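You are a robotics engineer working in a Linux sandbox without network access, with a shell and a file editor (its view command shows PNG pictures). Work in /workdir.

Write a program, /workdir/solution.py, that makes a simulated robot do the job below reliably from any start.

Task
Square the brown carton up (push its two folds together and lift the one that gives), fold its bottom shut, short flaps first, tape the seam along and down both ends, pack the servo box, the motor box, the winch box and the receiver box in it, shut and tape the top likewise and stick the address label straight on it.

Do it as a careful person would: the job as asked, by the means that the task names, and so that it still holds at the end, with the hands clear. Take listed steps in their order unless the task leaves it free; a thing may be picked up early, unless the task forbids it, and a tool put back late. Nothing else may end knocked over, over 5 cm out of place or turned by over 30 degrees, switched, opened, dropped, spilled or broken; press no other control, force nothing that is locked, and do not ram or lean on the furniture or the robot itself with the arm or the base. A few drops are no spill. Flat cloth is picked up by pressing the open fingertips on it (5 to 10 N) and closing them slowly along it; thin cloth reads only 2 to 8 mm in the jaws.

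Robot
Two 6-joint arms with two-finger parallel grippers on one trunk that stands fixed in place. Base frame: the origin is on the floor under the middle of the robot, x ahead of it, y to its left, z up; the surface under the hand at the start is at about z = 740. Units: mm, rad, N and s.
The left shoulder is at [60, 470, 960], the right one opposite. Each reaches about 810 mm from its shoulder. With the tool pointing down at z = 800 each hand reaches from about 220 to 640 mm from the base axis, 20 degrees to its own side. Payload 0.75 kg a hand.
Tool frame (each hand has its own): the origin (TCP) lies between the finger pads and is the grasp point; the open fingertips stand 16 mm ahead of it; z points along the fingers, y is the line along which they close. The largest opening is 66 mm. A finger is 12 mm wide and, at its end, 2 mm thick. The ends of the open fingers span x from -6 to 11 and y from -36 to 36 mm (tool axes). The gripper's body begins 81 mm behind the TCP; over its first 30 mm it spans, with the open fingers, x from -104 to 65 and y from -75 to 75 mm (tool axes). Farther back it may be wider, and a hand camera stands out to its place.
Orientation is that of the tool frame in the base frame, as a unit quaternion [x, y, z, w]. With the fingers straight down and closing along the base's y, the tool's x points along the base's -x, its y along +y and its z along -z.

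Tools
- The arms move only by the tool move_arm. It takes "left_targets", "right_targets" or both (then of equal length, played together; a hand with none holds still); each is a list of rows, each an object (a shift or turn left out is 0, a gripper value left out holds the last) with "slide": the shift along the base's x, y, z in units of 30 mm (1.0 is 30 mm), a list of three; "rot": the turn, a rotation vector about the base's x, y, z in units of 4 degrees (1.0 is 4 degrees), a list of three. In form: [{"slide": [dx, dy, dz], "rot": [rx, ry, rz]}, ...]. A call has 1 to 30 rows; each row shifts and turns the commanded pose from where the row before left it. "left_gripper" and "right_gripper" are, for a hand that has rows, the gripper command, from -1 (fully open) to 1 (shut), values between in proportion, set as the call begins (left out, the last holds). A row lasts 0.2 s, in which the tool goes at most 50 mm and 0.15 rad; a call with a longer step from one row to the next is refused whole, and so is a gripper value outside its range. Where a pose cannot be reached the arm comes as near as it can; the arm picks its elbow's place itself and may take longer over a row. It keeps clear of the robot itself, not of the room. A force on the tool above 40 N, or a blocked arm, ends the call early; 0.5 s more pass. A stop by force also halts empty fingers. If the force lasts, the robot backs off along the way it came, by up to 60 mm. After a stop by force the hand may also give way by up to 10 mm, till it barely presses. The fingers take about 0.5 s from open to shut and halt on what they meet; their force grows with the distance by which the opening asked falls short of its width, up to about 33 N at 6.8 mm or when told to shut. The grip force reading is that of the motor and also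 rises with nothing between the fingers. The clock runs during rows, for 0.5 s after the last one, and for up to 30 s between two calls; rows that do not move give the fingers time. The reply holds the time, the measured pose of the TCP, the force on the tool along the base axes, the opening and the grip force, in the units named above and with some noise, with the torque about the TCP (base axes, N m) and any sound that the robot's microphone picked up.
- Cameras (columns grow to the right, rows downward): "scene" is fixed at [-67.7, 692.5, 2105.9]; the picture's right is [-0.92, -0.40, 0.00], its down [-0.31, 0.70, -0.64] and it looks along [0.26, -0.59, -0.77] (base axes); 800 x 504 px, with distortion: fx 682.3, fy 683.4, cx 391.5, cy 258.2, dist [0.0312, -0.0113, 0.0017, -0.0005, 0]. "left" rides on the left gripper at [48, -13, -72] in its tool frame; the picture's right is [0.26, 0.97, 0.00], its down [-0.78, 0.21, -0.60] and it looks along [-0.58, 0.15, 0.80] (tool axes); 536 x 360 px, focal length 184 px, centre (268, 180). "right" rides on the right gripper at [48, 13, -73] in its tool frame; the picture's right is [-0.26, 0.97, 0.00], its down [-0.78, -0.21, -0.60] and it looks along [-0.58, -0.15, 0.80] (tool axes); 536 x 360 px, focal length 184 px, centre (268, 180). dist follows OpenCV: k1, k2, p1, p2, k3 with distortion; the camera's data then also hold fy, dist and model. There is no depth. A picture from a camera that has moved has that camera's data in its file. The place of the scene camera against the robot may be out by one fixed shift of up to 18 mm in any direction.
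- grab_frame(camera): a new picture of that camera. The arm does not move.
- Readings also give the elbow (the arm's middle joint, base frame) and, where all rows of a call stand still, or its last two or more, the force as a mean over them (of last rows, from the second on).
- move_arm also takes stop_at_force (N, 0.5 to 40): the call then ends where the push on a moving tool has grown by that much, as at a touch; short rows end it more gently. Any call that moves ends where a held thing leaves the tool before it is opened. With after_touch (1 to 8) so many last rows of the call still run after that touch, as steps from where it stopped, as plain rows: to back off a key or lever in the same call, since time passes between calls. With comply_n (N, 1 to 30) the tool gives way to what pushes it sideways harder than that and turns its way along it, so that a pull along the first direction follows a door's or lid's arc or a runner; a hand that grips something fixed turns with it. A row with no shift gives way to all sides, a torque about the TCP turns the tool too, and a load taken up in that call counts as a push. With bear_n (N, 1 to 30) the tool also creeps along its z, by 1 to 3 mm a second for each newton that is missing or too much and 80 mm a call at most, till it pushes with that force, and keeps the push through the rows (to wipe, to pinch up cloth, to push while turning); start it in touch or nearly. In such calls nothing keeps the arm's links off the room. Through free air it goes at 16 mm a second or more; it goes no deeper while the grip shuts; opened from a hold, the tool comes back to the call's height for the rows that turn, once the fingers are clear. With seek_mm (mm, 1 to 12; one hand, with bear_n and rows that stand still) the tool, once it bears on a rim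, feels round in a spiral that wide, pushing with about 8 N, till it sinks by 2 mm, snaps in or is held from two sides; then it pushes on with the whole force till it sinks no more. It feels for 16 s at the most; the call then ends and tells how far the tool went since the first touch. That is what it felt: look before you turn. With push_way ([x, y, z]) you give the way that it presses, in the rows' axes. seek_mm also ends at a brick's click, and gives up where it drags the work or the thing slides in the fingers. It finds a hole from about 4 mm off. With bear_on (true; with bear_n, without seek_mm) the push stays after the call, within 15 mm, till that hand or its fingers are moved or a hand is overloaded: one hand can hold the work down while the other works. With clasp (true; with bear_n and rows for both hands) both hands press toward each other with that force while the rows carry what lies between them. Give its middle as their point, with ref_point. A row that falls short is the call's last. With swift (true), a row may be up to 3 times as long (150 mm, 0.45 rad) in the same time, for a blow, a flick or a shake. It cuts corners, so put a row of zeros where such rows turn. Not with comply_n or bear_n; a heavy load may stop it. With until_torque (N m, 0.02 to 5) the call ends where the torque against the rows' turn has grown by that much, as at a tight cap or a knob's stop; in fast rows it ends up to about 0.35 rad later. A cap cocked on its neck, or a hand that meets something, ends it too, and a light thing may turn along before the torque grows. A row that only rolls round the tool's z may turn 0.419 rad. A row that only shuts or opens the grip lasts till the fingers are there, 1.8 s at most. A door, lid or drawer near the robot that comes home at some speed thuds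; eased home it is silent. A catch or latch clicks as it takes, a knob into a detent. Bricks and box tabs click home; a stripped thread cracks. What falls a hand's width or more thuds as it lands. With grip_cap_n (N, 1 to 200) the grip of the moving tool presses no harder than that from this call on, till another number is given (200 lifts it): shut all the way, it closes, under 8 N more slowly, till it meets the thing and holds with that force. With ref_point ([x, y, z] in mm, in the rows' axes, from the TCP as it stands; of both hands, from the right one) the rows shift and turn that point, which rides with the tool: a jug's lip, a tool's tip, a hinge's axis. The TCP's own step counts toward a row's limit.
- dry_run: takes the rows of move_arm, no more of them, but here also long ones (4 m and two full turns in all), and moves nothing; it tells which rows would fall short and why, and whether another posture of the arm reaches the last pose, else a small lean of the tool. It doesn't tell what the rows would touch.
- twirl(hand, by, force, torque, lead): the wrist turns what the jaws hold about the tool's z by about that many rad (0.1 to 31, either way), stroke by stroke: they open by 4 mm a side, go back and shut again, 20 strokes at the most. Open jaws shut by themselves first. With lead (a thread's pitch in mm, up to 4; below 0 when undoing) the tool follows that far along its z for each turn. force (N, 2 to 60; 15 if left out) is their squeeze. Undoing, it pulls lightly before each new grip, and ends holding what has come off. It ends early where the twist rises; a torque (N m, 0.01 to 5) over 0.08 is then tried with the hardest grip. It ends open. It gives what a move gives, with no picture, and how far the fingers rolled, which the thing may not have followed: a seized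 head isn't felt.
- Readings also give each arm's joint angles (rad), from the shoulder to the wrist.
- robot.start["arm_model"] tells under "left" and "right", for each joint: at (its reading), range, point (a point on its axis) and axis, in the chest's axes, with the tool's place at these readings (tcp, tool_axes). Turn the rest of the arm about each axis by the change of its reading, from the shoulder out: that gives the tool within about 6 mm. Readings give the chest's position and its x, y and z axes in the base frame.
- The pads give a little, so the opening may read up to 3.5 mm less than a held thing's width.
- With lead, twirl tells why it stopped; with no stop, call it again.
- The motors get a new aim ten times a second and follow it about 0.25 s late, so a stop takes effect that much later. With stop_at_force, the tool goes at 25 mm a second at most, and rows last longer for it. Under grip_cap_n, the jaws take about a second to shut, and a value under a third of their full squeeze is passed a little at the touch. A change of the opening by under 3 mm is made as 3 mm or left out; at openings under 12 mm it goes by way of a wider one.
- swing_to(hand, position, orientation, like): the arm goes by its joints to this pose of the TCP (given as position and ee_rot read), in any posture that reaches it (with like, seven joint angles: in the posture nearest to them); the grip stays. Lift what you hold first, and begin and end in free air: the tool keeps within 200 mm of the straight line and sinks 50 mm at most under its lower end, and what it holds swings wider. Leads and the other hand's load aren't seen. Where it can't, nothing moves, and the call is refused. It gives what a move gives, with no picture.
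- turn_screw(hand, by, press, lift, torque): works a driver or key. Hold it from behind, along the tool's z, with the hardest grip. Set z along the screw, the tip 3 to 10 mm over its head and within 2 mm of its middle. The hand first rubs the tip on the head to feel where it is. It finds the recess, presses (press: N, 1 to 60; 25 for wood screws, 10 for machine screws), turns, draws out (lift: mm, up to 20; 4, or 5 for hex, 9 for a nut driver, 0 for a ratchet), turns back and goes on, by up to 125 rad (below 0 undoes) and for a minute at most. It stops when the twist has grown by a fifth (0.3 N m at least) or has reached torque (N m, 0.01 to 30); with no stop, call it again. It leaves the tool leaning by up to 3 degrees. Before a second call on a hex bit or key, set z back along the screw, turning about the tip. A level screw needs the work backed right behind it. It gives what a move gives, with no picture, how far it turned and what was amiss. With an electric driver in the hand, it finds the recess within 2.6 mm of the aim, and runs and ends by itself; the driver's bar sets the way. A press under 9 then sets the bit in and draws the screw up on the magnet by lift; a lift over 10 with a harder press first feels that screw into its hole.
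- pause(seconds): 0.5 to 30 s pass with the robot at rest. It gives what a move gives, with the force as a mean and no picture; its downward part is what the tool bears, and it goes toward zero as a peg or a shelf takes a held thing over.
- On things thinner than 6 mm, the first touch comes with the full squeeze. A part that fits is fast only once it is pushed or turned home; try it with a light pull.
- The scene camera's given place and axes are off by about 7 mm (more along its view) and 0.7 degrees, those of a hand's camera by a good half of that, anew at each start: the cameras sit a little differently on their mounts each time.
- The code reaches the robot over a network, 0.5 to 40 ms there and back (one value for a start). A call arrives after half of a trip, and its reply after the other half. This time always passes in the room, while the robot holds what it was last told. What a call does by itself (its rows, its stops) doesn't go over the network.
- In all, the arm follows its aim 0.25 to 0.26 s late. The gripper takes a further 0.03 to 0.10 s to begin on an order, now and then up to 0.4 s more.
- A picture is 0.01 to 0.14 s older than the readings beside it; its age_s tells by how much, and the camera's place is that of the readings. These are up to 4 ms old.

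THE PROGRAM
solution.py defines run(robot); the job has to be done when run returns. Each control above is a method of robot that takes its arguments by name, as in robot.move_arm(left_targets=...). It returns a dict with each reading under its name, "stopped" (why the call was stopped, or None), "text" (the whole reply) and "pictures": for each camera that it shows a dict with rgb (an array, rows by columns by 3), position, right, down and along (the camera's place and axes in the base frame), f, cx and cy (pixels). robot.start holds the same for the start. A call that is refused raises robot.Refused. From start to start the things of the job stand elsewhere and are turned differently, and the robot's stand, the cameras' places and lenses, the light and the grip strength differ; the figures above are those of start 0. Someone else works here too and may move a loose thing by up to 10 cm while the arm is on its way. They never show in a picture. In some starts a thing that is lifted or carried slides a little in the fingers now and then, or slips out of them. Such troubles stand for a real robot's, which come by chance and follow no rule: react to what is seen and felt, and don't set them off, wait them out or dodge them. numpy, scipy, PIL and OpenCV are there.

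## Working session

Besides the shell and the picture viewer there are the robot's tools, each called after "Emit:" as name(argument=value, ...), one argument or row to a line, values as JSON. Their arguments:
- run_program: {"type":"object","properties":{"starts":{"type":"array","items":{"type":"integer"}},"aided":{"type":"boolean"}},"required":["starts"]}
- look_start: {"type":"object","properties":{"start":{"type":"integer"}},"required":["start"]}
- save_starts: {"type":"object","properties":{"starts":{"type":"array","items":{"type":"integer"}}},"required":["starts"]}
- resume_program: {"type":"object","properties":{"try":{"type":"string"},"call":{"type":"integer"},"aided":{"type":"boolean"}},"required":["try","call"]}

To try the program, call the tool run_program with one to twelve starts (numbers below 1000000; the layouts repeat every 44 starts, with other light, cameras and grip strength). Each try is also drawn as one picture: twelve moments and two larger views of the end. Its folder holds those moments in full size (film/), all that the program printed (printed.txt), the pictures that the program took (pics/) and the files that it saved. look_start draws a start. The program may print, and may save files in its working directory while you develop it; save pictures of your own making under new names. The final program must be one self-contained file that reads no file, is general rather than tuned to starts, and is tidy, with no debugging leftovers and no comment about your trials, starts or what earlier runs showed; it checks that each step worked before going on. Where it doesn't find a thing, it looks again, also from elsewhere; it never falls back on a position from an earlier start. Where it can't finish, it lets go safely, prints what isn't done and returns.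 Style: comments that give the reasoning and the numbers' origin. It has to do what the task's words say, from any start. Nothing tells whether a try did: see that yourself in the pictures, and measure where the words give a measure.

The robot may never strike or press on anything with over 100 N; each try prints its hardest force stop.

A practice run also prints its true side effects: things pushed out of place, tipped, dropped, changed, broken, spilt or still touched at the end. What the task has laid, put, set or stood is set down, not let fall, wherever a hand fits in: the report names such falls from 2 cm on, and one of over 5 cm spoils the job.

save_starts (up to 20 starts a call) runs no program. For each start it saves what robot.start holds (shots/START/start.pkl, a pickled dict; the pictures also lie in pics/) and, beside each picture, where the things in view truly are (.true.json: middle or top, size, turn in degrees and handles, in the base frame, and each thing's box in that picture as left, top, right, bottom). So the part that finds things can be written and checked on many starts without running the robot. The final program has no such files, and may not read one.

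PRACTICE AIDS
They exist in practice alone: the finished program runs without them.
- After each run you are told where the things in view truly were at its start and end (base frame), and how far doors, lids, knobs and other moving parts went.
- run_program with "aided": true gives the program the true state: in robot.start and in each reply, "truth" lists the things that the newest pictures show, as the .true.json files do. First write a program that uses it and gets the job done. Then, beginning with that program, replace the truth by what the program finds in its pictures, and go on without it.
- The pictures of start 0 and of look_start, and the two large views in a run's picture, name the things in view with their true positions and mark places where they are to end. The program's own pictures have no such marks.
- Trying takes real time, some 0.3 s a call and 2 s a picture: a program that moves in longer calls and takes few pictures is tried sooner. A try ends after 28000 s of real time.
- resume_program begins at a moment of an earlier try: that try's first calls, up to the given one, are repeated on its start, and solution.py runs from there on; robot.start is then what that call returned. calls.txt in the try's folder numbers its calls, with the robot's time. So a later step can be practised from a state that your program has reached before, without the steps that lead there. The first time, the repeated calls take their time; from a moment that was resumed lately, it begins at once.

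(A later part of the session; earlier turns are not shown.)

```bash
cd /workdir && sed -n 760,1054p src/p8_steps.py
```

```text
@patient
def slide_shut(job, place, yaw):
    """Both open hands clasp the shut carton's ends and take it along the table."""
    body = job.body
    line = job.carton.rim @ Pose((0, 0, -26))
    end = Pose(vec(*place, line.p[2]), rz(yaw - np.pi / 2))
    way = [line.toward(end, t) for t in (0, 0.33, 0.67, 1)]
    body.hands({arm: OPEN for arm in body.arms})
    plans = []
    for arm in body.arms:
        side, options = -arm.side, []
        for face, tilt, aslant in product((1, -1), (80, 70, 60, 50), (0, 18)):
            R = rx(side * aslant * RAD) @ ry(-side * tilt * RAD) @ frame(-side * X, y=face * Y)
            tool = placed(TIP, R, (side * (LONG / 2 + 10), 0, 0))
            off = tool.shifted(X * side * 14)
            options.append([way[0] @ off @ Pose((0, 0, -35)), way[0] @ off] + [step @ tool for step in way] + [end @ off])
        plans.append(job.reach(arm, options))
    paths = dict(zip(body.arms, job.confirm('carton', *plans)))
    body.move({arm: path[1:3] for arm, path in paths.items()}, step=8)
    if body.move({arm: path[2:3] * 8 + path[3:-1] for arm, path in paths.items()}, step=12, press=body.arms, clasp=True, bear_n=3):
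        raise Trouble('the hands were stopped while they held the carton')
    job.carton = job.carton.moved(end @ line.inv())
    for arm in body.arms:
        arm.lag = np.zeros(6)
    body.move({arm: path[-1:] for arm, path in paths.items()}, step=6)
    for arm in body.arms:
        retreat(body, arm, -60 * arm.pose.R[:, 2])


@patient
def lay_down(job, place):
    """Takes the near flap that the carton stands on by its right end, and lays the carton on its far wall.

    No other part of the shut carton fits the jaws. The inner finger pushes the short flap aside
    and wedges between the two, so the carton is pinned down while it goes in and comes out.
    """
    body, left, right = job.body, job.left, job.right
    carton = job.carton
    K = carton.rim
    edge = vec(*K([0, WIDE / 2 + CARD / 2, 0])[:2], TABLE)
    paths = []
    for yaw, tilt in product((5, -5, 15), (24, 30)):
        way = tumbled(carton, edge, K.R[:, 1], place, yaw * RAD, ((5, 0.05), (20, 0.25), (45, 0.6), (70, 0.9), (90, 1)))
        grip = Pose(vec(*K([LONG / 2 - 8, -WIDE / 2, 0])[:2], TABLE + 42), K.R @ ry(-tilt * RAD) @ frame(-X, x=-Z))
        held = [step.pose @ carton.pose.inv() @ grip for step in way]
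        paths.append([grip @ Pose((0, 0, -60)), grip @ Pose((0, 0, -40)), grip] + held + [held[-1] @ Pose((0, 0, -60))])
    body.hands({right: 34})
    plan = job.reach(right, paths)
    path, = job.confirm('carton', plan)
    pin_down(job, job.carton.rim, [(-85, -62)])
    body.go(right, path[1], step=10, within=2)
    body.go(right, path[2], step=4, within=3)
    pinch_flaps(job, right)
    job.lift_off(left)
    retreat(body, left, vec(-20, 150, 90))
    job.carton = job.carton.moved(path[-2] @ path[2].inv())
    body.carry(right, path[3:-1], within=None, step=10)
    pin_down(job, Pose(job.carton.middle + Z * (WIDE + CARD) / 2, rz(job.carton.yaw)), [(-25, 85)])
    body.grip(right, 16)
    body.go(right, path[-1], step=6)
    job.lift_off(left)
    retreat(body, left, vec(-20, 190, 110))


# ---------------------------------------------------------------- packing

def box_grips(box, slants):
    """Tool poses on a box, in its own frame. A slant leans the fingers toward the camera, about the jaws' line."""
    up = np.argmax(np.abs(box.pose.R[2]))
    point = box.pose.p + Z * max(box.half[up] - 14, 20 - box.half[up])
    return [box.pose.inv() @ Pose(point, frame(-Z, y=way * box.pose.R[:, k]) @ ry(slant * RAD))
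            for k in range(3) if k != up and box.half[k] < 27 for way in (1, -1) for slant in slants]


def from_above(pose):
    return [pose.shifted(Z * 55), pose]


def free_slot(job):
    """The top of the lower of two stacks, in the rim's frame. The hand fits in only along the carton's middle line."""
    slots = [vec(54, 0, CARD - HIGH), vec(-54, 0, CARD - HIGH)]
    for name in job.packed:
        x, _, z = job.carton.rim.local(job.pose(name).p) + Z * job.block(name).height / 2
        if z > slots[int(x < 0)][2]:
            slots[int(x < 0)] = vec(np.sign(x) * np.clip(abs(x), 44, 64), 0, z)
    return min(slots, key=lambda slot: round(slot[2]))


def into_carton(job, box, grip):
    """The ways in which the hand can bring a box to its slot: along its fingers, with its back toward the middle."""
    K, slot, hand = job.carton.rim, free_slot(job), box.pose @ grip
    under = Pose(box.pose.p - Z * box.height / 2, frame(Z, y=hand.R[:, 1]))
    ends = [K @ Pose(slot, rz(flip)) @ under.inv() @ hand for flip in (0, np.pi)]
    return [[end.shifted(Z * 205 - K.R[:, 0] * slot[0] * 0.7), end] for end in ends]


def ease(plans):
    """How comfortable plans are, in mm of clearance; a nearly stretched arm or wrist counts as tight."""
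    return min(min(plan.room, 3 + min(map(plan.arm.slack, plan.path)) / 8, 30 * abs(plan.posture[4])) for plan in plans)


def packing_plans(job, name, box):
    """The right hand's way to a box and from there into the carton."""
    others = job.room(without=[name]) + job.carton.blocks()

    def plans(grip):
        return (job.plan(job.right, [from_above(box.pose @ grip)], others, []),
                job.plan(job.right, into_carton(job, box, grip), job.everything(), [], enough=8))

    return max(possible(plans, box_grips(box, (8, 15, 22, -24, -32))), key=ease)


def relay_plans(job, name):
    """The left hand's way to a box and from there to a spot where the right hand can take it."""
    box, board = job.block(name), job.block('board')
    others = job.room(without=[name]) + job.carton.blocks()
    long = box.pose.R[:, np.argmax(box.half * (np.abs(box.pose.R[2]) < 0.5))]
    R = rz(np.arctan(long[0] / long[1])) @ box.pose.R

    def plans(y):
        spot = vec(job.home['board'].p[0] - 60, y, TABLE)
        outside = np.max(np.abs(board.pose.local(spot)[:2]) - board.half[:2])
        there = Block(Pose(spot + Z * (box.height / 2 + board.height * (outside < 0)), R), 2 * box.half)
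        if -25 < outside < 45 or any(np.linalg.norm((job.pose(n).p - spot)[:2]) < 85 for n in GOODS if n != name):
            raise Trouble('there is no free spot for the %s' % name)
        onward = ease(packing_plans(job, name, there))
        both = max(possible(lambda grip: [job.plan(job.left, [from_above(b.pose @ grip)], others, []) for b in (box, there)],
                            box_grips(box, (0, 18, 32, -18, -32, -45))), key=ease)
        return min(onward, ease(both)) - abs(y) / 200, both

    return max(possible(plans, np.arange(-125, 101, 25)), key=lambda found: found[0])[1]


def find_box(job, name):
    """One that has slipped from the jaws into the carton may lean on the others; then its colour has to tell where it is."""
    try:
        job.find(name)
    except Trouble:
        spots = job.carton.rim(patch(110, 75, 5) - Z * (HIGH - 45))
        view = job.look(job.right, spots.mean(0), (-90, 0, 90, 180), (0, 10), (300, 340))
        like = sampled(view.likeness(PAINT[GOODS[name]]) * view.clear, view.pixels(spots)) > 0.5
        if like.sum() < 15:      # a third of its smallest face
            raise
        job.places[name] = Pose(spots[like].mean(0))


def put_box_back(job, name):
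    arm, pose = job.held[name]
    grip = job.origin[name] @ pose.inv()
    travel(job.body, arm, grip.shifted(Z * 55), job.everything(), margin=15, within=2)
    set_box_down(job, name, grip.shifted(Z * 55), grip)


def set_box_down(job, name, above, end):
    """The box may have slid toward the fingertips since its way was planned; the hand then stops that much higher."""
    body, arm, planned = job.body, job.held[name][0], job.block(name)
    job.track(name, job.glance(name), 3)
    end = end.shifted(Z * max(0, planned.bottom - job.block(name).bottom))
    body.carry(arm, [end.toward(above, 0.5)], step=12)
    body.carry(arm, [end.shifted(Z * 6)], step=10)
    job.touch(arm)
    job.leave(name)
    body.grip(arm, min(OPEN, arm.width + 15))
    arm.lag = np.zeros(6)
    body.go(arm, end.toward(above, 0.5), above, step=12)


def carry_box(job, name, take, put):
    """Picks a box up and sets it down, along two planned paths."""
    body, arm, box = job.body, take.arm, job.block(name)
    if put.room < -job.leeway:
        raise Trouble('there is no room to put the %s down' % name)
    width = 2 * np.abs(take.path[1].R[:, 1] @ box.pose.R) @ box.half
    (above, grip), = job.confirm(name, job.enter(take))
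    body.go(arm, grip, step=10, within=2)
    if abs(body.grip(arm, width - 7) - width) > 6:
        raise Trouble('the %s is not in the jaws' % name)
    job.origin[name] = job.pose(name)
    job.take(name, arm, np.array([[0, 0, 0, np.linalg.norm(box.half) - 6]]), take.path[1].inv() @ box.pose)
    body.carry(arm, [above], step=10)
    job.enter(put)
    set_box_down(job, name, *(job.confirm('carton', put)[0] if arm is job.right else put.path))


@patient
def pack_box(job, name):
    """What the right hand cannot reach with ease, the left one first brings nearer."""
    if name in job.held:      # the carton was moved while the box was on its way
        put_box_back(job, name)
    job.body.hands({arm: OPEN for arm in job.body.arms})
    try:
        plans = packing_plans(job, name, job.block(name))
    except Trouble:
        plans = None
    if plans and ease(plans) > (6 if name in job.origin else 9.5) - 2 * job.leeway:
        carry_box(job, name, *plans)
    else:
        job.park(job.right)
        carry_box(job, name, *relay_plans(job, name))
        retreat(job.body, job.left, vec(-20, 170, 130))


# ---------------------------------------------------------------- the label

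LABEL = SIZES['label'][0]
BITE = 14.0      # how far the fingertips reach over the label's end
LABEL_BALLS = np.array([(x, y, -x / 6, 11) for x in (20, 60, 100) for y in (-30, 0, 30)])


def label_place(job, along=0):
    """The middle of the left top flap, along the seam."""
    return job.carton.rim @ Pose((along, WIDE / 4, CARD))


def laying(job, grip, along=0):
    """The way down, for a hand's pose on the label's near end. The far end lands first and then stays where it is."""
    third, slope, poses = LABEL / 3, 32 * RAD, []
    for droop, above in ((46, 25), (46, 0), (30, 0), (15, 0), (0, 0)):
        near = third * (2 * ry(droop * RAD) + ry(slope)) @ -X + (LABEL / 2, 0, above)
        poses.append(label_place(job, along) @ Pose(near, ry(slope)) @ grip)
    return poses


@patient
def take_label(job):
    """Pinches the end that stands out of the feeder, and draws the label off."""
    body, left, feeder = job.body, job.left, job.pose('feeder')

    def plans(grip):
        low, shut = (feeder @ Pose((x - LABEL / 2, 0, z), ry(25 * RAD)) @ grip for x, z in ((1, 6), (3, 16)))
        take = [low.shifted(-feeder.R[:, 0] * 40), low, shut, shut.shifted(feeder.R @ vec(-100, 0, 70))]
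        return job.plan(left, [take], job.everything(), []), job.plan(left, [laying(job, grip)]), grip

    grips = [placed(TIP, R, (BITE, 0, 0)) for R in leans((0, 12, -45, -36), [90], (90, 270))]
    take, _, grip = max(possible(plans, grips), key=lambda found: ease(found[:2]))
    body.hands({left: 22})
    path, = job.confirm('feeder', job.enter(take))
    body.go(left, path[1], step=6, within=1.5)
    body.go(left, path[2], step=3, grips={left: 0}, rest=3)
    # The label reads as nothing; the feeder's lip, 10 mm behind the fingertips' place, is 5 mm thick.
    if left.width > 2:
        raise Trouble('the jaws have caught the feeder')
    job.take('loose label', left, LABEL_BALLS, grip.inv())
    body.go(left, path[3], step=6)


@patient
def stick_label(job):
    """The right fingertips stick the label's far end down, the left hand lets go, and the rest is pressed on."""
    body, left, right = job.body, job.left, job.right

    def hover():
        """Should the carton have been moved out of reach, the label goes as near to the flap's middle as it can."""
        found = possible(lambda along: (job.plan(left, [laying(job, job.held['loose label'][1].inv(), along)]), along), (0, -15, 15, -35, 35, -55))
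        plan, along = max(found, key=lambda both: both[0].room > -job.leeway)
        return job.enter(plan), label_place(job, along)

    job.confirm('carton', hover()[0])
    # The label is too thin to be felt in the jaws, and the left camera sees only its edge.
    views = [job.look(right, label_place(job)([0, 0, 50]), (110, 140, 170), (25, 45), (200, 260)), job.see('scene')]
    job.track('carton', views, 3)
    match = job.track('loose label', views, 4)
    if match.shown > 25 and match.part < 0.2:
        job.forget('loose label')
        raise Trouble('the label is not in the jaws')
    plan, K = hover()
    path = plan.path
    body.go(left, path[1], step=5, within=1.5)
    body.go(left, *path[2:], step=4, within=1.5)
    job.forget('loose label')
    job.packed['label'] = job.carton.pose.inv() @ K
    body.hands({right: 0})
    press_label(job, 1)
    body.go(left, path[-1].shifted(Z * 5), step=2, grips={left: 13}, rest=3)
    body.go(left, path[-1].shifted(K.R @ vec(-30, 0, 9)), step=4)
    retreat(body, left, K.R @ vec(-30, 0, 60), vec(0, 120, 60))
    press_on(job, (0, -1))


def press_label(job, third):
    """Leaves the right fingertips pressing on one of the label's thirds."""
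    spot = job.pose('label') @ Pose((third * LABEL / 3, 0, 0))
    plan = job.reach(job.right, [[placed(TIP, R, spot([0, 0, z])) for z in (30, 5)]
                                 for R in leans((40, 70, 100), (0, 15, 30), (0, 90, 180, 270))])
    job.body.go(job.right, plan.path[1], step=8, within=2)
    job.bear(job.right, 8)


def press_on(job, thirds):
    job.body.hands({job.right: 0})
    for third in thirds:
        if job.right.bearing:
            job.lift_off(job.right)
        press_label(job, third)
    job.lift_off(job.right)
```

```bash
cd /workdir && cat src/p9_run.py && cat src/p7_know.py
```

```text
# ---------------------------------------------------------------- the whole job

def let_go(job, arm):
    """Frees a hand after a step that went wrong, and takes it back the way that its fingers point."""
    body, name = job.body, next((name for name, (holder, _) in job.held.items() if holder is arm), None)
    if arm.bearing:
        job.lift_off(arm)
    arm.lag = np.zeros(6)
    if name == 'loose label':      # it would stick wherever it was put
        return retreat(body, arm, Z * 50)
    if name and arm.width < max(10, arm.asked + 1.5):
        pose = job.pose(name)
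        job.leave(name, Pose((*pose.p[:2], job.origin[name].p[2]), job.origin[name].R))
    if name in job.held:
        retreat(body, arm, Z * 120)
        put_box_back(job, name) if name in GOODS else put_gun_back(job)
    elif arm.pose.p[2] < TABLE + 300:
        if arm.width > arm.asked + 0.7:
            body.grip(arm, min(OPEN, arm.width + 20))
        retreat(body, arm, -55 * arm.pose.R[:, 2], Z * 70)


def free_hands(job):
    """Takes both hands out of the work and out of each other's way, as far as that can be done."""
    for action, arm in product((let_go, Job.park), (job.right, job.left)):
        for _ in range(3):
            try:
                action(job, arm)
                break
            except Trouble:
                pass


def pursue(job, next_step):
    """Does the step that the state of things calls for, and looks again, till there is none."""
    tried = Counter()
    while max(tried.values(), default=0) < 9:
        step = next_step
        try:
            step, *args = next_step(job, tried) or [None]
            if not step:
                return
            step(job, *args)
            job.leeway = 3
        except Trouble as trouble:
            print('Once more, as %s.' % trouble)
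            job.leeway += 1.5
            free_hands(job)
        tried[step] += 1
    raise Trouble('one of its steps fails again and again')


def surveying(job, tried):
    if not job.carton:
        return (Job.begin,)
    while job.unsure:
        job.find(job.unsure[-1])
        job.unsure.pop()
    job.home = dict(job.places)


def seen_carton(job):
    job.find('carton')
    return job.carton


def opening(job, tried):
    carton = seen_carton(job)
    # Where it lies may be what two tries have failed for.
    if (not carton.up and carton.shear < 40 * RAD and max(tried[crack_carton], tried[open_carton]) > 2 * tried[drag_flat] + 1
            and not carton.near(flat_place(job), 0, 30, 10)):
        return drag_flat, flat_place(job)
    if carton.shear < (6.5 if tried[open_carton] >= tried[crack_carton] else 4.2) * RAD:
        return (crack_carton, *((21, 0), (23, -3), (18, 2), (26, 0))[tried[crack_carton] % 4])
    if not carton.up:
        return (open_carton,) if carton.shear < 40 * RAD else (tip_up, 'bottom', tipping_place(job), TURNING_YAW)


def shutting(job, tried):
    if 'tape gun' in job.origin:
        job.find('tape gun', [job.right])
        if not gun_at(job, job.origin['tape gun']) and tried[return_gun] < 3:
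            return (return_gun,)
        del job.origin['tape gun']
    carton, place = seen_carton(job), work_place(job)
    if not carton.up:
        return (tip_up, 'top', place, WORK_YAW) if job.taped else opening(job, tried)
    if job.unchecked:
        return (check_tape,)
    if carton.up in job.sealed:
        return None
    if carton.up in job.taped and tried[check_tape] > 3:      # a fifth strip would not do what four have not done
        return print('The tape on the carton\'s %s could not be seen to be whole.' % carton.up)
    folds = [carton.fold(flap) for flap in carton.upper_flaps]
    if max(folds[2:]) > 22:
        return (shut_and_tape,) if carton.near(place, WORK_YAW, 22, 7) or tried[slide_shut] > 1 else (slide_shut, place, WORK_YAW)
    if not job.taped and (max(folds[:2]) < 15 or min(folds[:2]) < -8 or carton.shear < 76 * RAD):
        return square_up if carton.near(place, WORK_YAW, 60, 25) else shift_carton, place, WORK_YAW
    if carton.near(place, WORK_YAW, *((20, 6) if tried[shift_carton] < 3 else (30, 9))):
        return (shut_and_tape,)
    return shift_carton, place, WORK_YAW


def turning_over(job, tried):
    carton, place = seen_carton(job), turning_place(job)
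    if carton.up == 'bottom':
        return (lay_down, place + (15, 0)) if carton.near(place, TURNING_YAW, 30, 10) else (slide_shut, place, TURNING_YAW)
    if not carton.up:
        return tip_up, 'top', packing_place(job), PACKING_YAW
    if not carton.near(packing_place(job), PACKING_YAW, 25, 10):
        return shift_carton, packing_place(job), PACKING_YAW


def packing(name):
    def next_step(job, tried):
        find_box(job, name)
        if not job.carton.encloses(job.pose(name).p):
            return pack_box, name
        job.track('carton', job.glance('carton'), 6)
        job.packed[name] = job.carton.pose.inv() @ job.places.pop(name)
    return next_step


def labelling(job, tried):
    carton, place = seen_carton(job), work_place(job)
    if 'loose label' in job.held:
        return (stick_label,)
    if 'label' not in job.packed:
        if not carton.near(place, WORK_YAW, *((15, 6) if tried[take_label] else (35, 14))) and tried[slide_shut] < 3:
            return slide_shut, place, WORK_YAW
        job.find('feeder')
        return (take_label,)
    K = label_place(job)
    views = [job.look(job.right, K.p, (60, 100, 140), (10, 30), (220, 280)), job.see('scene')]
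    job.track('carton', views, 3)
    # A part that still stands up does not show where it would lie.
    if job.track('label', views).part < 0.85 and tried[press_on] < 2:
        return press_on, (1, 0, -1)
    off, askew = label_place(job).gap(job.pose('label'))
    print('The label lies %.0f mm from the middle of its flap and %.0f degrees from straight.' % (off, askew / RAD))


STAGES = ([('find the things', surveying), ('open the carton', opening), ('square it up, shut and tape its bottom', shutting),
           ('turn it over', turning_over)] + [('pack the ' + name, packing(name)) for name in GOODS]
          + [('shut and tape its top', shutting), ('stick the label on', labelling)])


def run(robot):
    job, stages = Job(robot), list(STAGES)
    try:
        while stages:
            pursue(job, stages[0][1])
            del stages[0]
    except Trouble as trouble:
        print('Stopped, as %s. Not done: %s.' % (trouble, '; '.join(what for what, _ in stages)))
    free_hands(job)
    job.body.hands({arm: OPEN for arm in job.body.arms})

# ---------------------------------------------------------------- keeping track of the things

class Moved(Trouble):
    """A thing is not where the step was planned for."""


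GUN_BLOCKS = ([((-154, -30, -29), (-15, -4, 18), Pose()), ((60, -63, -29), (154, -10, 29), Pose())]
              + [((-53, -22, -29), (53, 22, 25), Pose((40, 7.5, 0), rz(k * np.pi / 4))) for k in range(4)])


def squared(held):
    """A held thing's pose once the jaws lie flat on it again."""
    normal = max([*held.R.T, *-held.R.T], key=lambda axis: axis[1])
    return Pose(R=turn(np.cross(normal, Y))) @ held


class Job:
    """The robot and what is known about the things."""

    def __init__(self, robot):
        self.body = Body(robot)
        self.left, self.right = self.body.arms
        self.eyes = self.carton = None
        self.last_seen = None      # the carton as the pictures last showed it
        self.places = {}           # name: pose, of what lies about
        self.packed = {}           # name: pose in the carton's frame
        self.held = {}             # name: arm and pose in its tool frame
        self.unsure = []           # what the survey has not shown clearly
        self.home = {}             # name: pose at the start
        self.origin = {}           # name: pose to put it back to
        self.taped = set()         # the carton's ends whose flaps are held down by tape
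        self.sealed = set()        # those on which the strip has been seen to be whole
        self.unchecked = False     # whether tape has been run since it was last looked at
        self.leeway = 3            # by how many mm the hand's balls, which are on the large side, may overlap a thing

    # ---- what is where

    def pose(self, name):
        if name == 'carton':
            return Pose(self.carton.middle, self.carton.pose.R)
        if name in self.held:
            return self.held[name][0].pose @ self.held[name][1]
        return self.carton.pose @ self.packed[name] if name in self.packed else self.places[name]

    def block(self, name):
        return Block(self.pose(name), SIZES[name])

    def set_walls(self):
        """The leaflet leans back from behind the feeder, and a wall stands beyond the gun."""
        x, y, _ = self.places['feeder'].p
        self.leaflet = span(Pose((x + 95, y, TABLE), ry(25 * RAD)), (0, -540, 0), (300, -70, 320))
        self.wall = span(Pose((0, y - 870, TABLE)), (-400, -300, -300), (1200, 0, 1200))

    def room(self, without=()):
        """Everything that lies about, but for the carton."""
        feeder = self.places['feeder']
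        blocks = [span(feeder, (-36, -61, -75), (88, 61, 2)), span(feeder, (-58, -39, -2), (0, 39, 2)), self.leaflet, self.wall]
        if 'tape gun' in self.places:
            blocks += [span(self.places['tape gun'] @ part, low, high) for low, high, part in GUN_BLOCKS]
        return blocks + [self.block(name) for name in self.places if name in SIZES and name not in without]

    def everything(self):
        return self.room() + self.carton.blocks() if self.carton else UNSEEN_ROOM

    def things(self, without=None):
        found = [Thing(SHAPES[name], self.pose(name)) for name in (*self.places, *self.packed, *self.held) if name != without]
        return found + [CartonThing(self.carton)] * (without != 'carton')

    # ---- looking

    def begin(self):
        self.eyes = Eyes(self.body)
        things, matches = calibrate(self.eyes, survey(self.body, self.eyes))
        for arm in self.body.arms:
            arm.goal = arm.correct(self.eyes.joints[arm.hand].x).pose
        self.carton = self.last_seen = things.pop('carton').carton
        self.places = {name: thing.pose for name, thing in things.items()}
        self.set_walls()
        self.unsure = [name for name in things if matches[name].score < 0.6]

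    def see(self, camera):
        return self.eyes.view(*self.eyes.shoot(camera))

    def glance(self, name):
        """Views from the scene camera, and from those hands that have the thing before their cameras."""
        names, middle = ['scene'], self.pose(name).p
        for arm in self.body.arms:
            local = (arm.pose @ nominal_mount(arm.hand)).local(middle)
            if local[2] + (130 if name == 'carton' else 50) > 0.7 * np.linalg.norm(local[:2]):
                names.append(arm.hand)
        return [self.see(camera) for camera in names]

    def look(self, arm, point, bearings, tilts=(15, 35), distances=(300, 360), gaze=19):
        """Takes an empty hand to where its camera sees a point along one of these directions; gives that view.

        The point then lies `gaze` degrees from the tool's axis; from 27 on the fingers are in the way.
        """
        mount, options = nominal_mount(arm.hand), []
        upright = ry(gaze * RAD)
        for R, distance in product(leans(bearings, tilts, (0, 90, 180, 270)), distances):
            options.append([placed(mount.p, R @ upright, point - R[:, 2] * distance)] * 2)
        plan = self.plan(arm, options, self.everything(), [], enough=30)
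        if plan.room < 15:
            raise Trouble('the %s hand has no room to look from there' % arm.hand)
        travel(self.body, arm, plan.posture, self.everything(), step=45)
        self.body.hands({arm: OPEN})
        return self.see(arm.hand)

    def guess(self, name, spread, state=None):
        """A thing as it is thought to be, or in another state, free to move as far as it can."""
        if name in self.held:
            arm, pose = self.held[name]
            return HeldThing(SHAPES[name], arm.pose, state or pose, spread)
        if name != 'carton':
            return Thing(SHAPES[name], state or self.pose(name), spread * ON_TABLE)
        carton = state or self.carton
        flaps = {flap: 7 if flap in carton.loose_flaps else 1.5
                 for flap in CartonThing.FLAPS if carton.shear > 20 * RAD and flap[1] not in self.taped}
        return CartonThing(carton, spread * ON_TABLE, 1 if self.taped else 6, flaps)

    def accept(self, name, thing):
        if name == 'carton':
            self.carton = self.last_seen = thing.carton
        elif name in self.held:
            arm, before = self.held[name]
            self.held[name] = arm, arm.pose.inv() @ thing.pose
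            arm.load[:, :3] = self.held[name][1](before.local(arm.load[:, :3]))
        elif name in self.packed:
            self.packed[name] = self.carton.pose.inv() @ thing.pose
        else:
            self.places[name] = thing.pose

    def odd_flaps(self, carton):
        """How many loose flaps would be where a hand is, or stay right down with nothing on them."""
        if self.unchecked or carton.up in self.taped:
            return 0
        balls = np.vstack([arm.balls() for arm in self.body.arms])
        gaps = {flap: Blocks(carton.blocks(only=flap)).clearance(balls) for flap in carton.loose_flaps}
        return sum(gap < -8 or gap > 15 and carton.fold(flap) > 65 for flap, gap in gaps.items())

    def track(self, name, views, spread=8, thorough=False):
        """Fits a thing near where it is thought to be, and takes that in unless the views speak against it."""
        others = self.things(name)
        match, thing = likeliest(views, others, [self.guess(name, spread)])

        def worth(match, thing):
            return match.support - (45 * self.odd_flaps(thing.carton) if name == 'carton' and thorough else 0)

        def consider(states):
            nonlocal match, thing
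            rivals = [likeliest(views, others, [self.guess(name, spread, state)], (5, 2, 1.2)) for state in states]
            rival = max(rivals, key=lambda found: worth(*found))
            if worth(*rival) > worth(match, thing) + 20:
                match, thing = rival

        # Edges draw the fit only from near by, so a thing's other shapes and swivels are tried one by one.
        if name in self.held and match.part < 0.85:
            square = squared(self.held[name][1])
            consider([Pose(R=ry(a * RAD)) @ square for a in (-45, -30, -15, 0, 15, 30, 45)])
            if match.part < 0.7:      # it may have slid toward the fingertips
                consider([Pose(Z * z, ry(a * RAD)) @ square for z in (14, 28) for a in (-45, -22, 0, 22, 45)])
        if name == 'carton' and match.part < 0.88 and not self.taped:
            consider([thing.carton.sheared(shear) for shear in thing.carton.shear + vec(-20, -10, -5, 5, 10) * RAD if shear > 0])
        for flap in thing.carton.upper_flaps[::-1] if name == 'carton' and thorough and self.carton.up else ():
            if flap in thing.carton.loose_flaps and flap[1] not in self.taped:
                consider([thing.carton.folded({flap: a * RAD}) for a in (-25, 0, 25, 55, 90) if abs(a - thing.carton.fold(flap)) > 18])
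        if match.part > 0.6:
            self.accept(name, thing)
        return match

    def states(self, name):
        """The ways in which a thing may have come to rest."""
        if name == 'carton':
            cartons = [self.carton] + [self.last_seen] * (self.last_seen is not self.carton)
            if not self.taped:
                cartons += [c.sheared(shear * RAD) for c in cartons for shear in ((42, 54, 66, 78, 90) if c.up else (3, 14, 28, 42, 56, 70))]
            return [self.guess(name, 15, c) for c in cartons]
        pose = self.pose(name)
        if name not in GOODS:
            return [self.guess(name, 15)]
        levels = TABLE + 2 * CARD + vec(0, 36) if self.carton.encloses(pose.p) else [self.ground(pose.p)]
        return [self.guess(name, 15)] + [self.guess(name, 15, Pose((*pose.p[:2], level + np.abs(R[2]) @ SIZES[name] / 2), R))
                                         for R in (np.eye(3), ry(np.pi / 2), rx(np.pi / 2)) for level in levels]

    def ground(self, point):
        """The height at which a box would lie here: on the table or the carton's floor, on the board or on a packed box."""
        tops = [block.bottom + block.height for block in map(self.block, ('board', *self.packed)) if block.under(point)]
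        return max([TABLE + 2 * CARD * self.carton.encloses(point), *tops])

    def hunt(self, name, views, far, known):
        """Searches the views for a thing in each of its states, up to `far` from where it was; tells if that beats the known match."""
        def landed(thing):
            return thing.moved(Pose(Z * (self.ground(thing.pose.p) - Block(thing.pose, SIZES[name]).bottom))) if name in GOODS else thing

        others, views = self.things(name), [view.frozen() for view in views]
        step, turns = (9, range(-75, 91, 15)) if name in GOODS else (12, range(-40, 41, 10) if far < 200 else range(-180, 180, 12))
        candidates = (landed(thing) for state in self.states(name)
                      for thing in search(views, others, state, patch(far, far, step), np.array(turns) * RAD)[:3])
        match, thing = likeliest(views, others, candidates, enough=0.85 if name == 'carton' else 0.7)
        better = match.part > 0.6 and match.shown > 20 and match.support > known.support + 8
        if better:
            self.accept(name, thing)
        return better

    def find(self, name, arms=None, spread=8):
        """Makes sure of where a thing is; if need be, those of the arms that are free go and look from other sides."""
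        views, before = self.glance(name), self.pose(name).p
        free = [arm for arm in arms or (self.right, self.left) if arm.load is None and not arm.bearing]
        sides = [(arm, -arm.side * bearing) for bearing in (60, 0, 120) for arm in free]
        while True:
            match = self.track(name, views, spread, True)
            # It is sought as far as someone may have moved it; in the last looks, as far as it may have fallen.
            far = 130 if len(sides) > 1 else 240
            if name not in self.held and match.part < 0.75 and self.hunt(name, views, far, match):
                match = self.track(name, views, spread, True)
            # From one side alone, a flap or a thing that has moved may be anywhere along the line of sight.
            plain = name != 'carton' and np.linalg.norm(self.pose(name).p - before) < 10
            if match.sure and (plain or len(views) > 1) or not sides:
                break
            arm, bearing = sides.pop(0)
            try:
                views.append(self.look(arm, self.pose(name).p, (bearing - 30, bearing, bearing + 30)))
            except Trouble:
                pass
        if match.score < 0.5:
            raise Trouble('the %s is not to be seen' % name)
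        self.review(views, name)

    def review(self, views, seen):
        """Others work here too: searches for whatever else ought to show in these views and does not."""
        names, things = list(self.places), self.things()
        settled = [seen] + ['feeder'] * ('label' in self.packed or 'loose label' in self.held)      # it is known by its label
        for name, match in zip(names, fit([view.frozen() for view in views], things, things[:len(names)], [2])):
            if name not in settled and match.shown > 40 and match.part < 0.25:
                self.hunt(name, views, 130, match)

    def confirm(self, name, *plans):
        """Looks once more from the beginning of the plans, and gives their paths, shifted with the thing."""
        before, match = self.pose(name), self.track(name, self.glance(name), 5)
        if match.refuted:
            self.find(name, [plan.arm for plan in plans])
            raise Moved
        if max(np.divide(before.gap(self.pose(name)), (8, 6 * RAD))) > 1:
            raise Moved
        return [[self.pose(name) @ before.inv() @ pose for pose in plan.path] for plan in plans]

    # ---- moving among them

    def plan(self, arm, options, keep=None, work=None, **more):
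        """The best of these paths; see `choose`. The carton is the work unless told otherwise."""
        return choose(self.body, arm, options, self.room() if keep is None else keep,
                      self.carton.blocks() if work is None else work, **more)

    def enter(self, plan):
        """Takes the arm to the beginning of a planned path."""
        if plan.room < -self.leeway:
            raise Trouble('the %s hand has no room for its next step' % plan.arm.hand)
        travel(self.body, plan.arm, plan.posture, self.everything(), margin=15, within=2)
        return plan

    def reach(self, arm, *options, **more):
        return self.enter(self.plan(arm, *options, **more))

    def bear(self, arm, force):
        """Leaves the hand pressing down."""
        arm.bearing = True
        self.body.play({arm: [arm.goal] * 12}, press=[arm], bear_n=force, push_way=[0, 0, -1], bear_on=True)

    def lift_off(self, arm, aside=0):
        """Bearing down leaves the soft arm's aim up to 6 cm low, so the hand has to be seen to rise before it goes on."""
        arm.bearing = False
        self.body.go(arm, arm.pose.shifted(Z * 35 + aside), step=12, within=6)

    def touch(self, arm):
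        """Lets the fingertips down till they rest, and gives the hand's pose there."""
        self.body.push(arm, [arm.goal] * 8, bear_n=4, push_way=[0, 0, -1])
        arm.goal, arm.lag = arm.pose, np.zeros(6)      # the next move then begins without a jerk
        return arm.pose

    def take(self, name, arm, balls, pose):
        """Notes that a thing is in the jaws, at a pose in the tool frame; `balls` lie round it in its own frame."""
        self.places.pop(name, None)
        self.held[name], arm.load = (arm, pose), arm.holding(balls, pose).load

    def leave(self, name, pose=None):
        self.places[name] = pose or self.pose(name)
        self.forget(name)

    def forget(self, name):
        self.held.pop(name)[0].load = None

    def park(self, arm):
        travel(self.body, arm, PARKED[arm.hand], self.everything(), step=45)


def patient(step):
    """Begins a step anew when its thing turns out to have moved while the arm was on its way."""
    def again(*args):
        for _ in range(4):
            try:
                return step(*args)
            except Moved:
                pass
        raise Trouble('the work does not stay where it is seen')
    return again
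```

```bash
cd /workdir && cat src/dv.py && cat t38.py && cat t37.py && cat wr.sh && python3 t37.py 122 && python3 t37.py 121
```

```text
# drawing helpers for development
def draw(view,things,sought=None,scale=2,width=1.5,crop=None,tag=''):
    rgb=view.image@np.linalg.inv(CHANNELS).T; im=np.clip(rgb*120,0,255)[:,:,::-1].astype('u1').copy()
    im[view.clear==0]=im[view.clear==0]*0.8+vec(40,0,20)
    im=cv2.resize(im,None,fx=scale,fy=scale,interpolation=cv2.INTER_CUBIC)
    e=Edges(view,things,sought or things,5); miss,trust=e.match(np.zeros(len(e.at)),width)
    for a,t,pl in zip(e.at,trust,e.plain):
        c=((255,255,0) if pl else (0,255,0)) if t>.25 else ((255,0,255) if pl else (0,0,255))
        cv2.circle(im,tuple((((a+.5)*scale-.5)*16).astype(int)),14,c,-1,cv2.LINE_AA,4)
    if crop:
        m=(np.median(e.at,0) if len(e.at) else view.centre)*scale; H,W=im.shape[:2]
        x=int(np.clip(m[0]-crop[0]/2,0,max(0,W-crop[0]))); y=int(np.clip(m[1]-crop[1]/2,0,max(0,H-crop[1]))); im=im[y:y+crop[1],x:x+crop[0]].copy()
    cv2.putText(im,str(tag),(4,14),0,.5,(0,255,255)); return im
def sheet(ims,cols,out='v/a.png'):
    H=max(m.shape[0] for m in ims);W=max(m.shape[1] for m in ims); O=np.zeros(((len(ims)+cols-1)//cols*H,cols*W,3),'u1')
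    for i,m in enumerate(ims): O[i//cols*H:i//cols*H+m.shape[0],i%cols*W:i%cols*W+m.shape[1]]=m
    cv2.imwrite(out if out.startswith('/') else '/workdir/'+out,O)
def restore_at(robot,run,n):
    """the job as of the last track before call n, with the arms as they stand now"""
    rs=list(loads(rundir(run)+'/rec.pkl')); r=[r for r in rs if r[0] in('track','ck') and r[1]<=n][-1]; job=pickle.loads(r[5] if r[0]=='track' else r[3])
    for x in rs:
        if x[0]=='shot' and x[1]<=n: TR.update(x[5])
    job.body.robot=None; job.body.take(robot.start); job.body.robot=Spy(robot,n); job.body.job=job
    for a in job.body.arms: a.lag=np.zeros(6); a.goal=a.pose
    LOG[0]=open('log.txt','w'); REC[0]=open('rec.pkl','wb'); instrument(); return job
def true_roller(job,cams=('scene','left')):
    FRESH.clear()
    for c in cams: job.see(c)
    t=FRESH.get('red tape gun'); c=tfit(FRESH); G=job.carton.rim.inv()@job.pose('tape gun')
    s=f'believed {I(G(ROLLER))} {np.arctan2(-G.R[2,0],G.R[0,0])/RAD:.0f}'
    if t:
        K=c.rim if c else job.carton.rim.shifted(-job.gauge); m,h=K.local(t['centre']),K.local(t['handles'][0]); d=m-h; a=np.arctan2(-d[2],d[0])+np.arctan2(17.6,94)
        x=vec(np.cos(a),0,-np.sin(a)); y=vec(np.sin(a),0,np.cos(a)); s+=f' true {I(m+141.5*x-50.5*y)} {a/RAD:.0f} side {d[1]:.0f} tilt {t["tilt"]}'+(f' carton {I(job.carton.rim.local(K.p+job.gauge))} {-job.carton.swing_to(c.yaw)/RAD:.0f}' if c else '')
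    log(job.body.robot.n,s)
def watch_roller(job,pics=False):
    """logs the true roller after each move of run_tape"""
    f=Body.take
    def g(b,reply):
        f(b,reply); st=[x.name for x in traceback.extract_stack()]
        if 'run_tape' in st and 'travel' not in st and 'right_targets' in b.robot.args and 'tape gun' in job.held:
            log('   w%.1f'%job.right.width,'F',I(job.carton.rim.R.T@reply['right_wrist_force']),'line',[x.lineno for x in traceback.extract_stack() if x.name=='run_tape']); true_roller(job,('scene','right'))
    Body.take=g
def which(robot,*cks):
    """the checkpoint (run, call) that this resume began at"""
    for run,n in cks:
        r=[r for r in loads(rundir(run)+'/rec.pkl') if r[0]=='call' and r[1]<=n][-1][3]
        if all(np.abs(np.subtract(r[h+'_joint angles'],robot.start[h+'_joint angles'])).max()<0.01 for h in SIDE): return run,n
    raise Exception('no such checkpoint')
def tape_test(job):
    if not hasattr(job.right,'squeeze'): job.right.squeeze=0
    watch_roller(job)
    if 'tape gun' not in job.held: take_gun(job)
    job.enter(tape_plan(job)); sight_gun(job); run_tape(job); put_gun_back(job); check_tape(job); log('sealed',job.sealed)
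# t38.py run from to: believed roller in run_tape
import sys; sys.path.insert(0,'src')
from lib import *
R=Rec(sys.argv[1]); lo,hi=map(int,sys.argv[2:4])
A=R.all
for i,r in enumerate(A):
    if r[0]=='call' and lo<=r[1]<=hi and 'right_targets' in r[2]:
        nxt=next(x for x in A[i:] if x[0] in('track','ck')); job=pickle.loads(nxt[5] if nxt[0]=='track' else nxt[3])
        if 'tape gun' not in job.held: continue
        K=job.carton.rim; q0,lag,q1,goal,pose,qd=r[4]['right']
        def f(p):
            G=K.inv()@p@job.held['tape gun'][1]; return f'{I(G(ROLLER))}{np.arctan2(-G.R[2,0],G.R[0,0])/RAD:.0f}'
        print(r[1],[l for n,l in r[5] if n=='run_tape'],'goal',f(goal),'at',f(pose),'w',r[3]['right_gripper_width'],'F',I(K.R.T@r[3]['right_wrist_force']),r[3].get('heard') or '',(r[3]['stopped'] or '')[:30],'q',I(q1/RAD))
# sounds by stage of run_tape
import sys,glob; sys.path.insert(0,'src')
from lib import *
for pat in sys.argv[1:]:
  for d in sorted(glob.glob(f'runs/{pat}_*')):
    out=[]
    for r in loads(d+'/rec.pkl'):
        if r[0]=='ck' and r[2]=='run_tape':
            if out: print('  ',' '.join(out))
            job=pickle.loads(r[3]); out=[d.split('/')[1],str(r[1]),job.carton.up[0]+':']
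        if r[0]=='call' and any(n=='run_tape' for n,l in r[5]):
            names=[n for n,l in r[5]]; h=r[3].get('heard','') or ''
            h=h.replace('rip','r').replace(', ','').replace('snap','S')
            k='T' if 'on_top' in names or ('roll' in names and r[2].get('push_way',[0,0,0])[2]<-0.9) else 'W' if 'roll' in names else ''
            if k: out.append(k+h+('!' if r[3]['stopped'] else ''))
            elif h or r[3]['stopped']: out.append('('+h+('!' if r[3]['stopped'] else '')+')')
    if out: print('  ',' '.join(out))
cat runs/$1*/log.txt | awk '/^   w[0-9]/{printf "%s ", $0; next} {print}' | sed 's/ tilt [0-9]*//; s/believed/b/; s/carton \[/c[/' | cut -c1-150
   122_start44 299 b: W W W Wr Tr Tr Tr Tr (r) Tr Tr W Wr Wr W WS
   122_start44 796 t: Wr Wr WrSr Wrr Tr Tr Tr Tr Trr Tr W Wr Wr Wr WSrS
   122_start51 248 b: W W Wr Wrr (r) T Tr Tr Tr Trr Tr W Wr Wr Wr WS
   122_start60 268 b: W W W Wr TSr Tr Tr Tr Trr Tr W W Wr Wr Wr WS
   122_start60 397 b: W W W Wr TSr Tr Tr Tr Trr Tr W W Wr W Wr WS
   122_start60 529 b: W W W Wr Tr Tr Tr Tr (r) Tr Tr W W Wr Wr Wr WS
   122_start60 1098 t: Wr W WrSr Wrr Tr Tr Tr Trr Tr Tr W Wr Wr Wr WSrS
   122_start61 304 b: W W W Wr TSr Tr Tr Tr Trr Tr W W Wr W W WS
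   122_start61 444 b: W W W Wr TSr Tr Tr Tr Trr Tr W W Wr W Wr WS
   122_start61 587 b: W W W Wr TSr Tr Tr Tr Trr Tr W W Wr Wr W WS
   122_start61 728 b: W W W Wr TSr Tr Tr Tr Trr Tr W W W Wr W Wr W W W (S)
   121_start20 243 b: W W W Wr Tr Tr Tr Tr Trr Tr W W Wr Wr W WS
   121_start20 673 t: Wr Wr WrSr Wr (r) T Tr Tr Tr Trr Tr W W Wr Wr Wr WSrS
   121_start21 252 b: W W Wr Wr Tr Tr Tr Tr Trr Tr W Wr W Wr WS
   121_start21 703 t: Wr W WrSr Wrr Tr Tr Tr Tr Trr Tr W W Wr Wr Wr WSrS
   121_start22 328 b: W W W Wr Tr Tr Tr Tr Trr Tr W Wr Wr Wr WS
   121_start22 866 t: Wr Wr WrSr Wrr Tr Tr Tr Tr Tr Trr W W Wr Wr WrSr WS
   121_start23 246 b: W W Wr Wr Tr Tr Tr Tr Trr Tr W W Wr W Wr WS
   121_start23 748 t: Wr Wr WrSr Wrr Tr Tr Tr Tr Trr Tr W W Wr Wr WrSr WS
```

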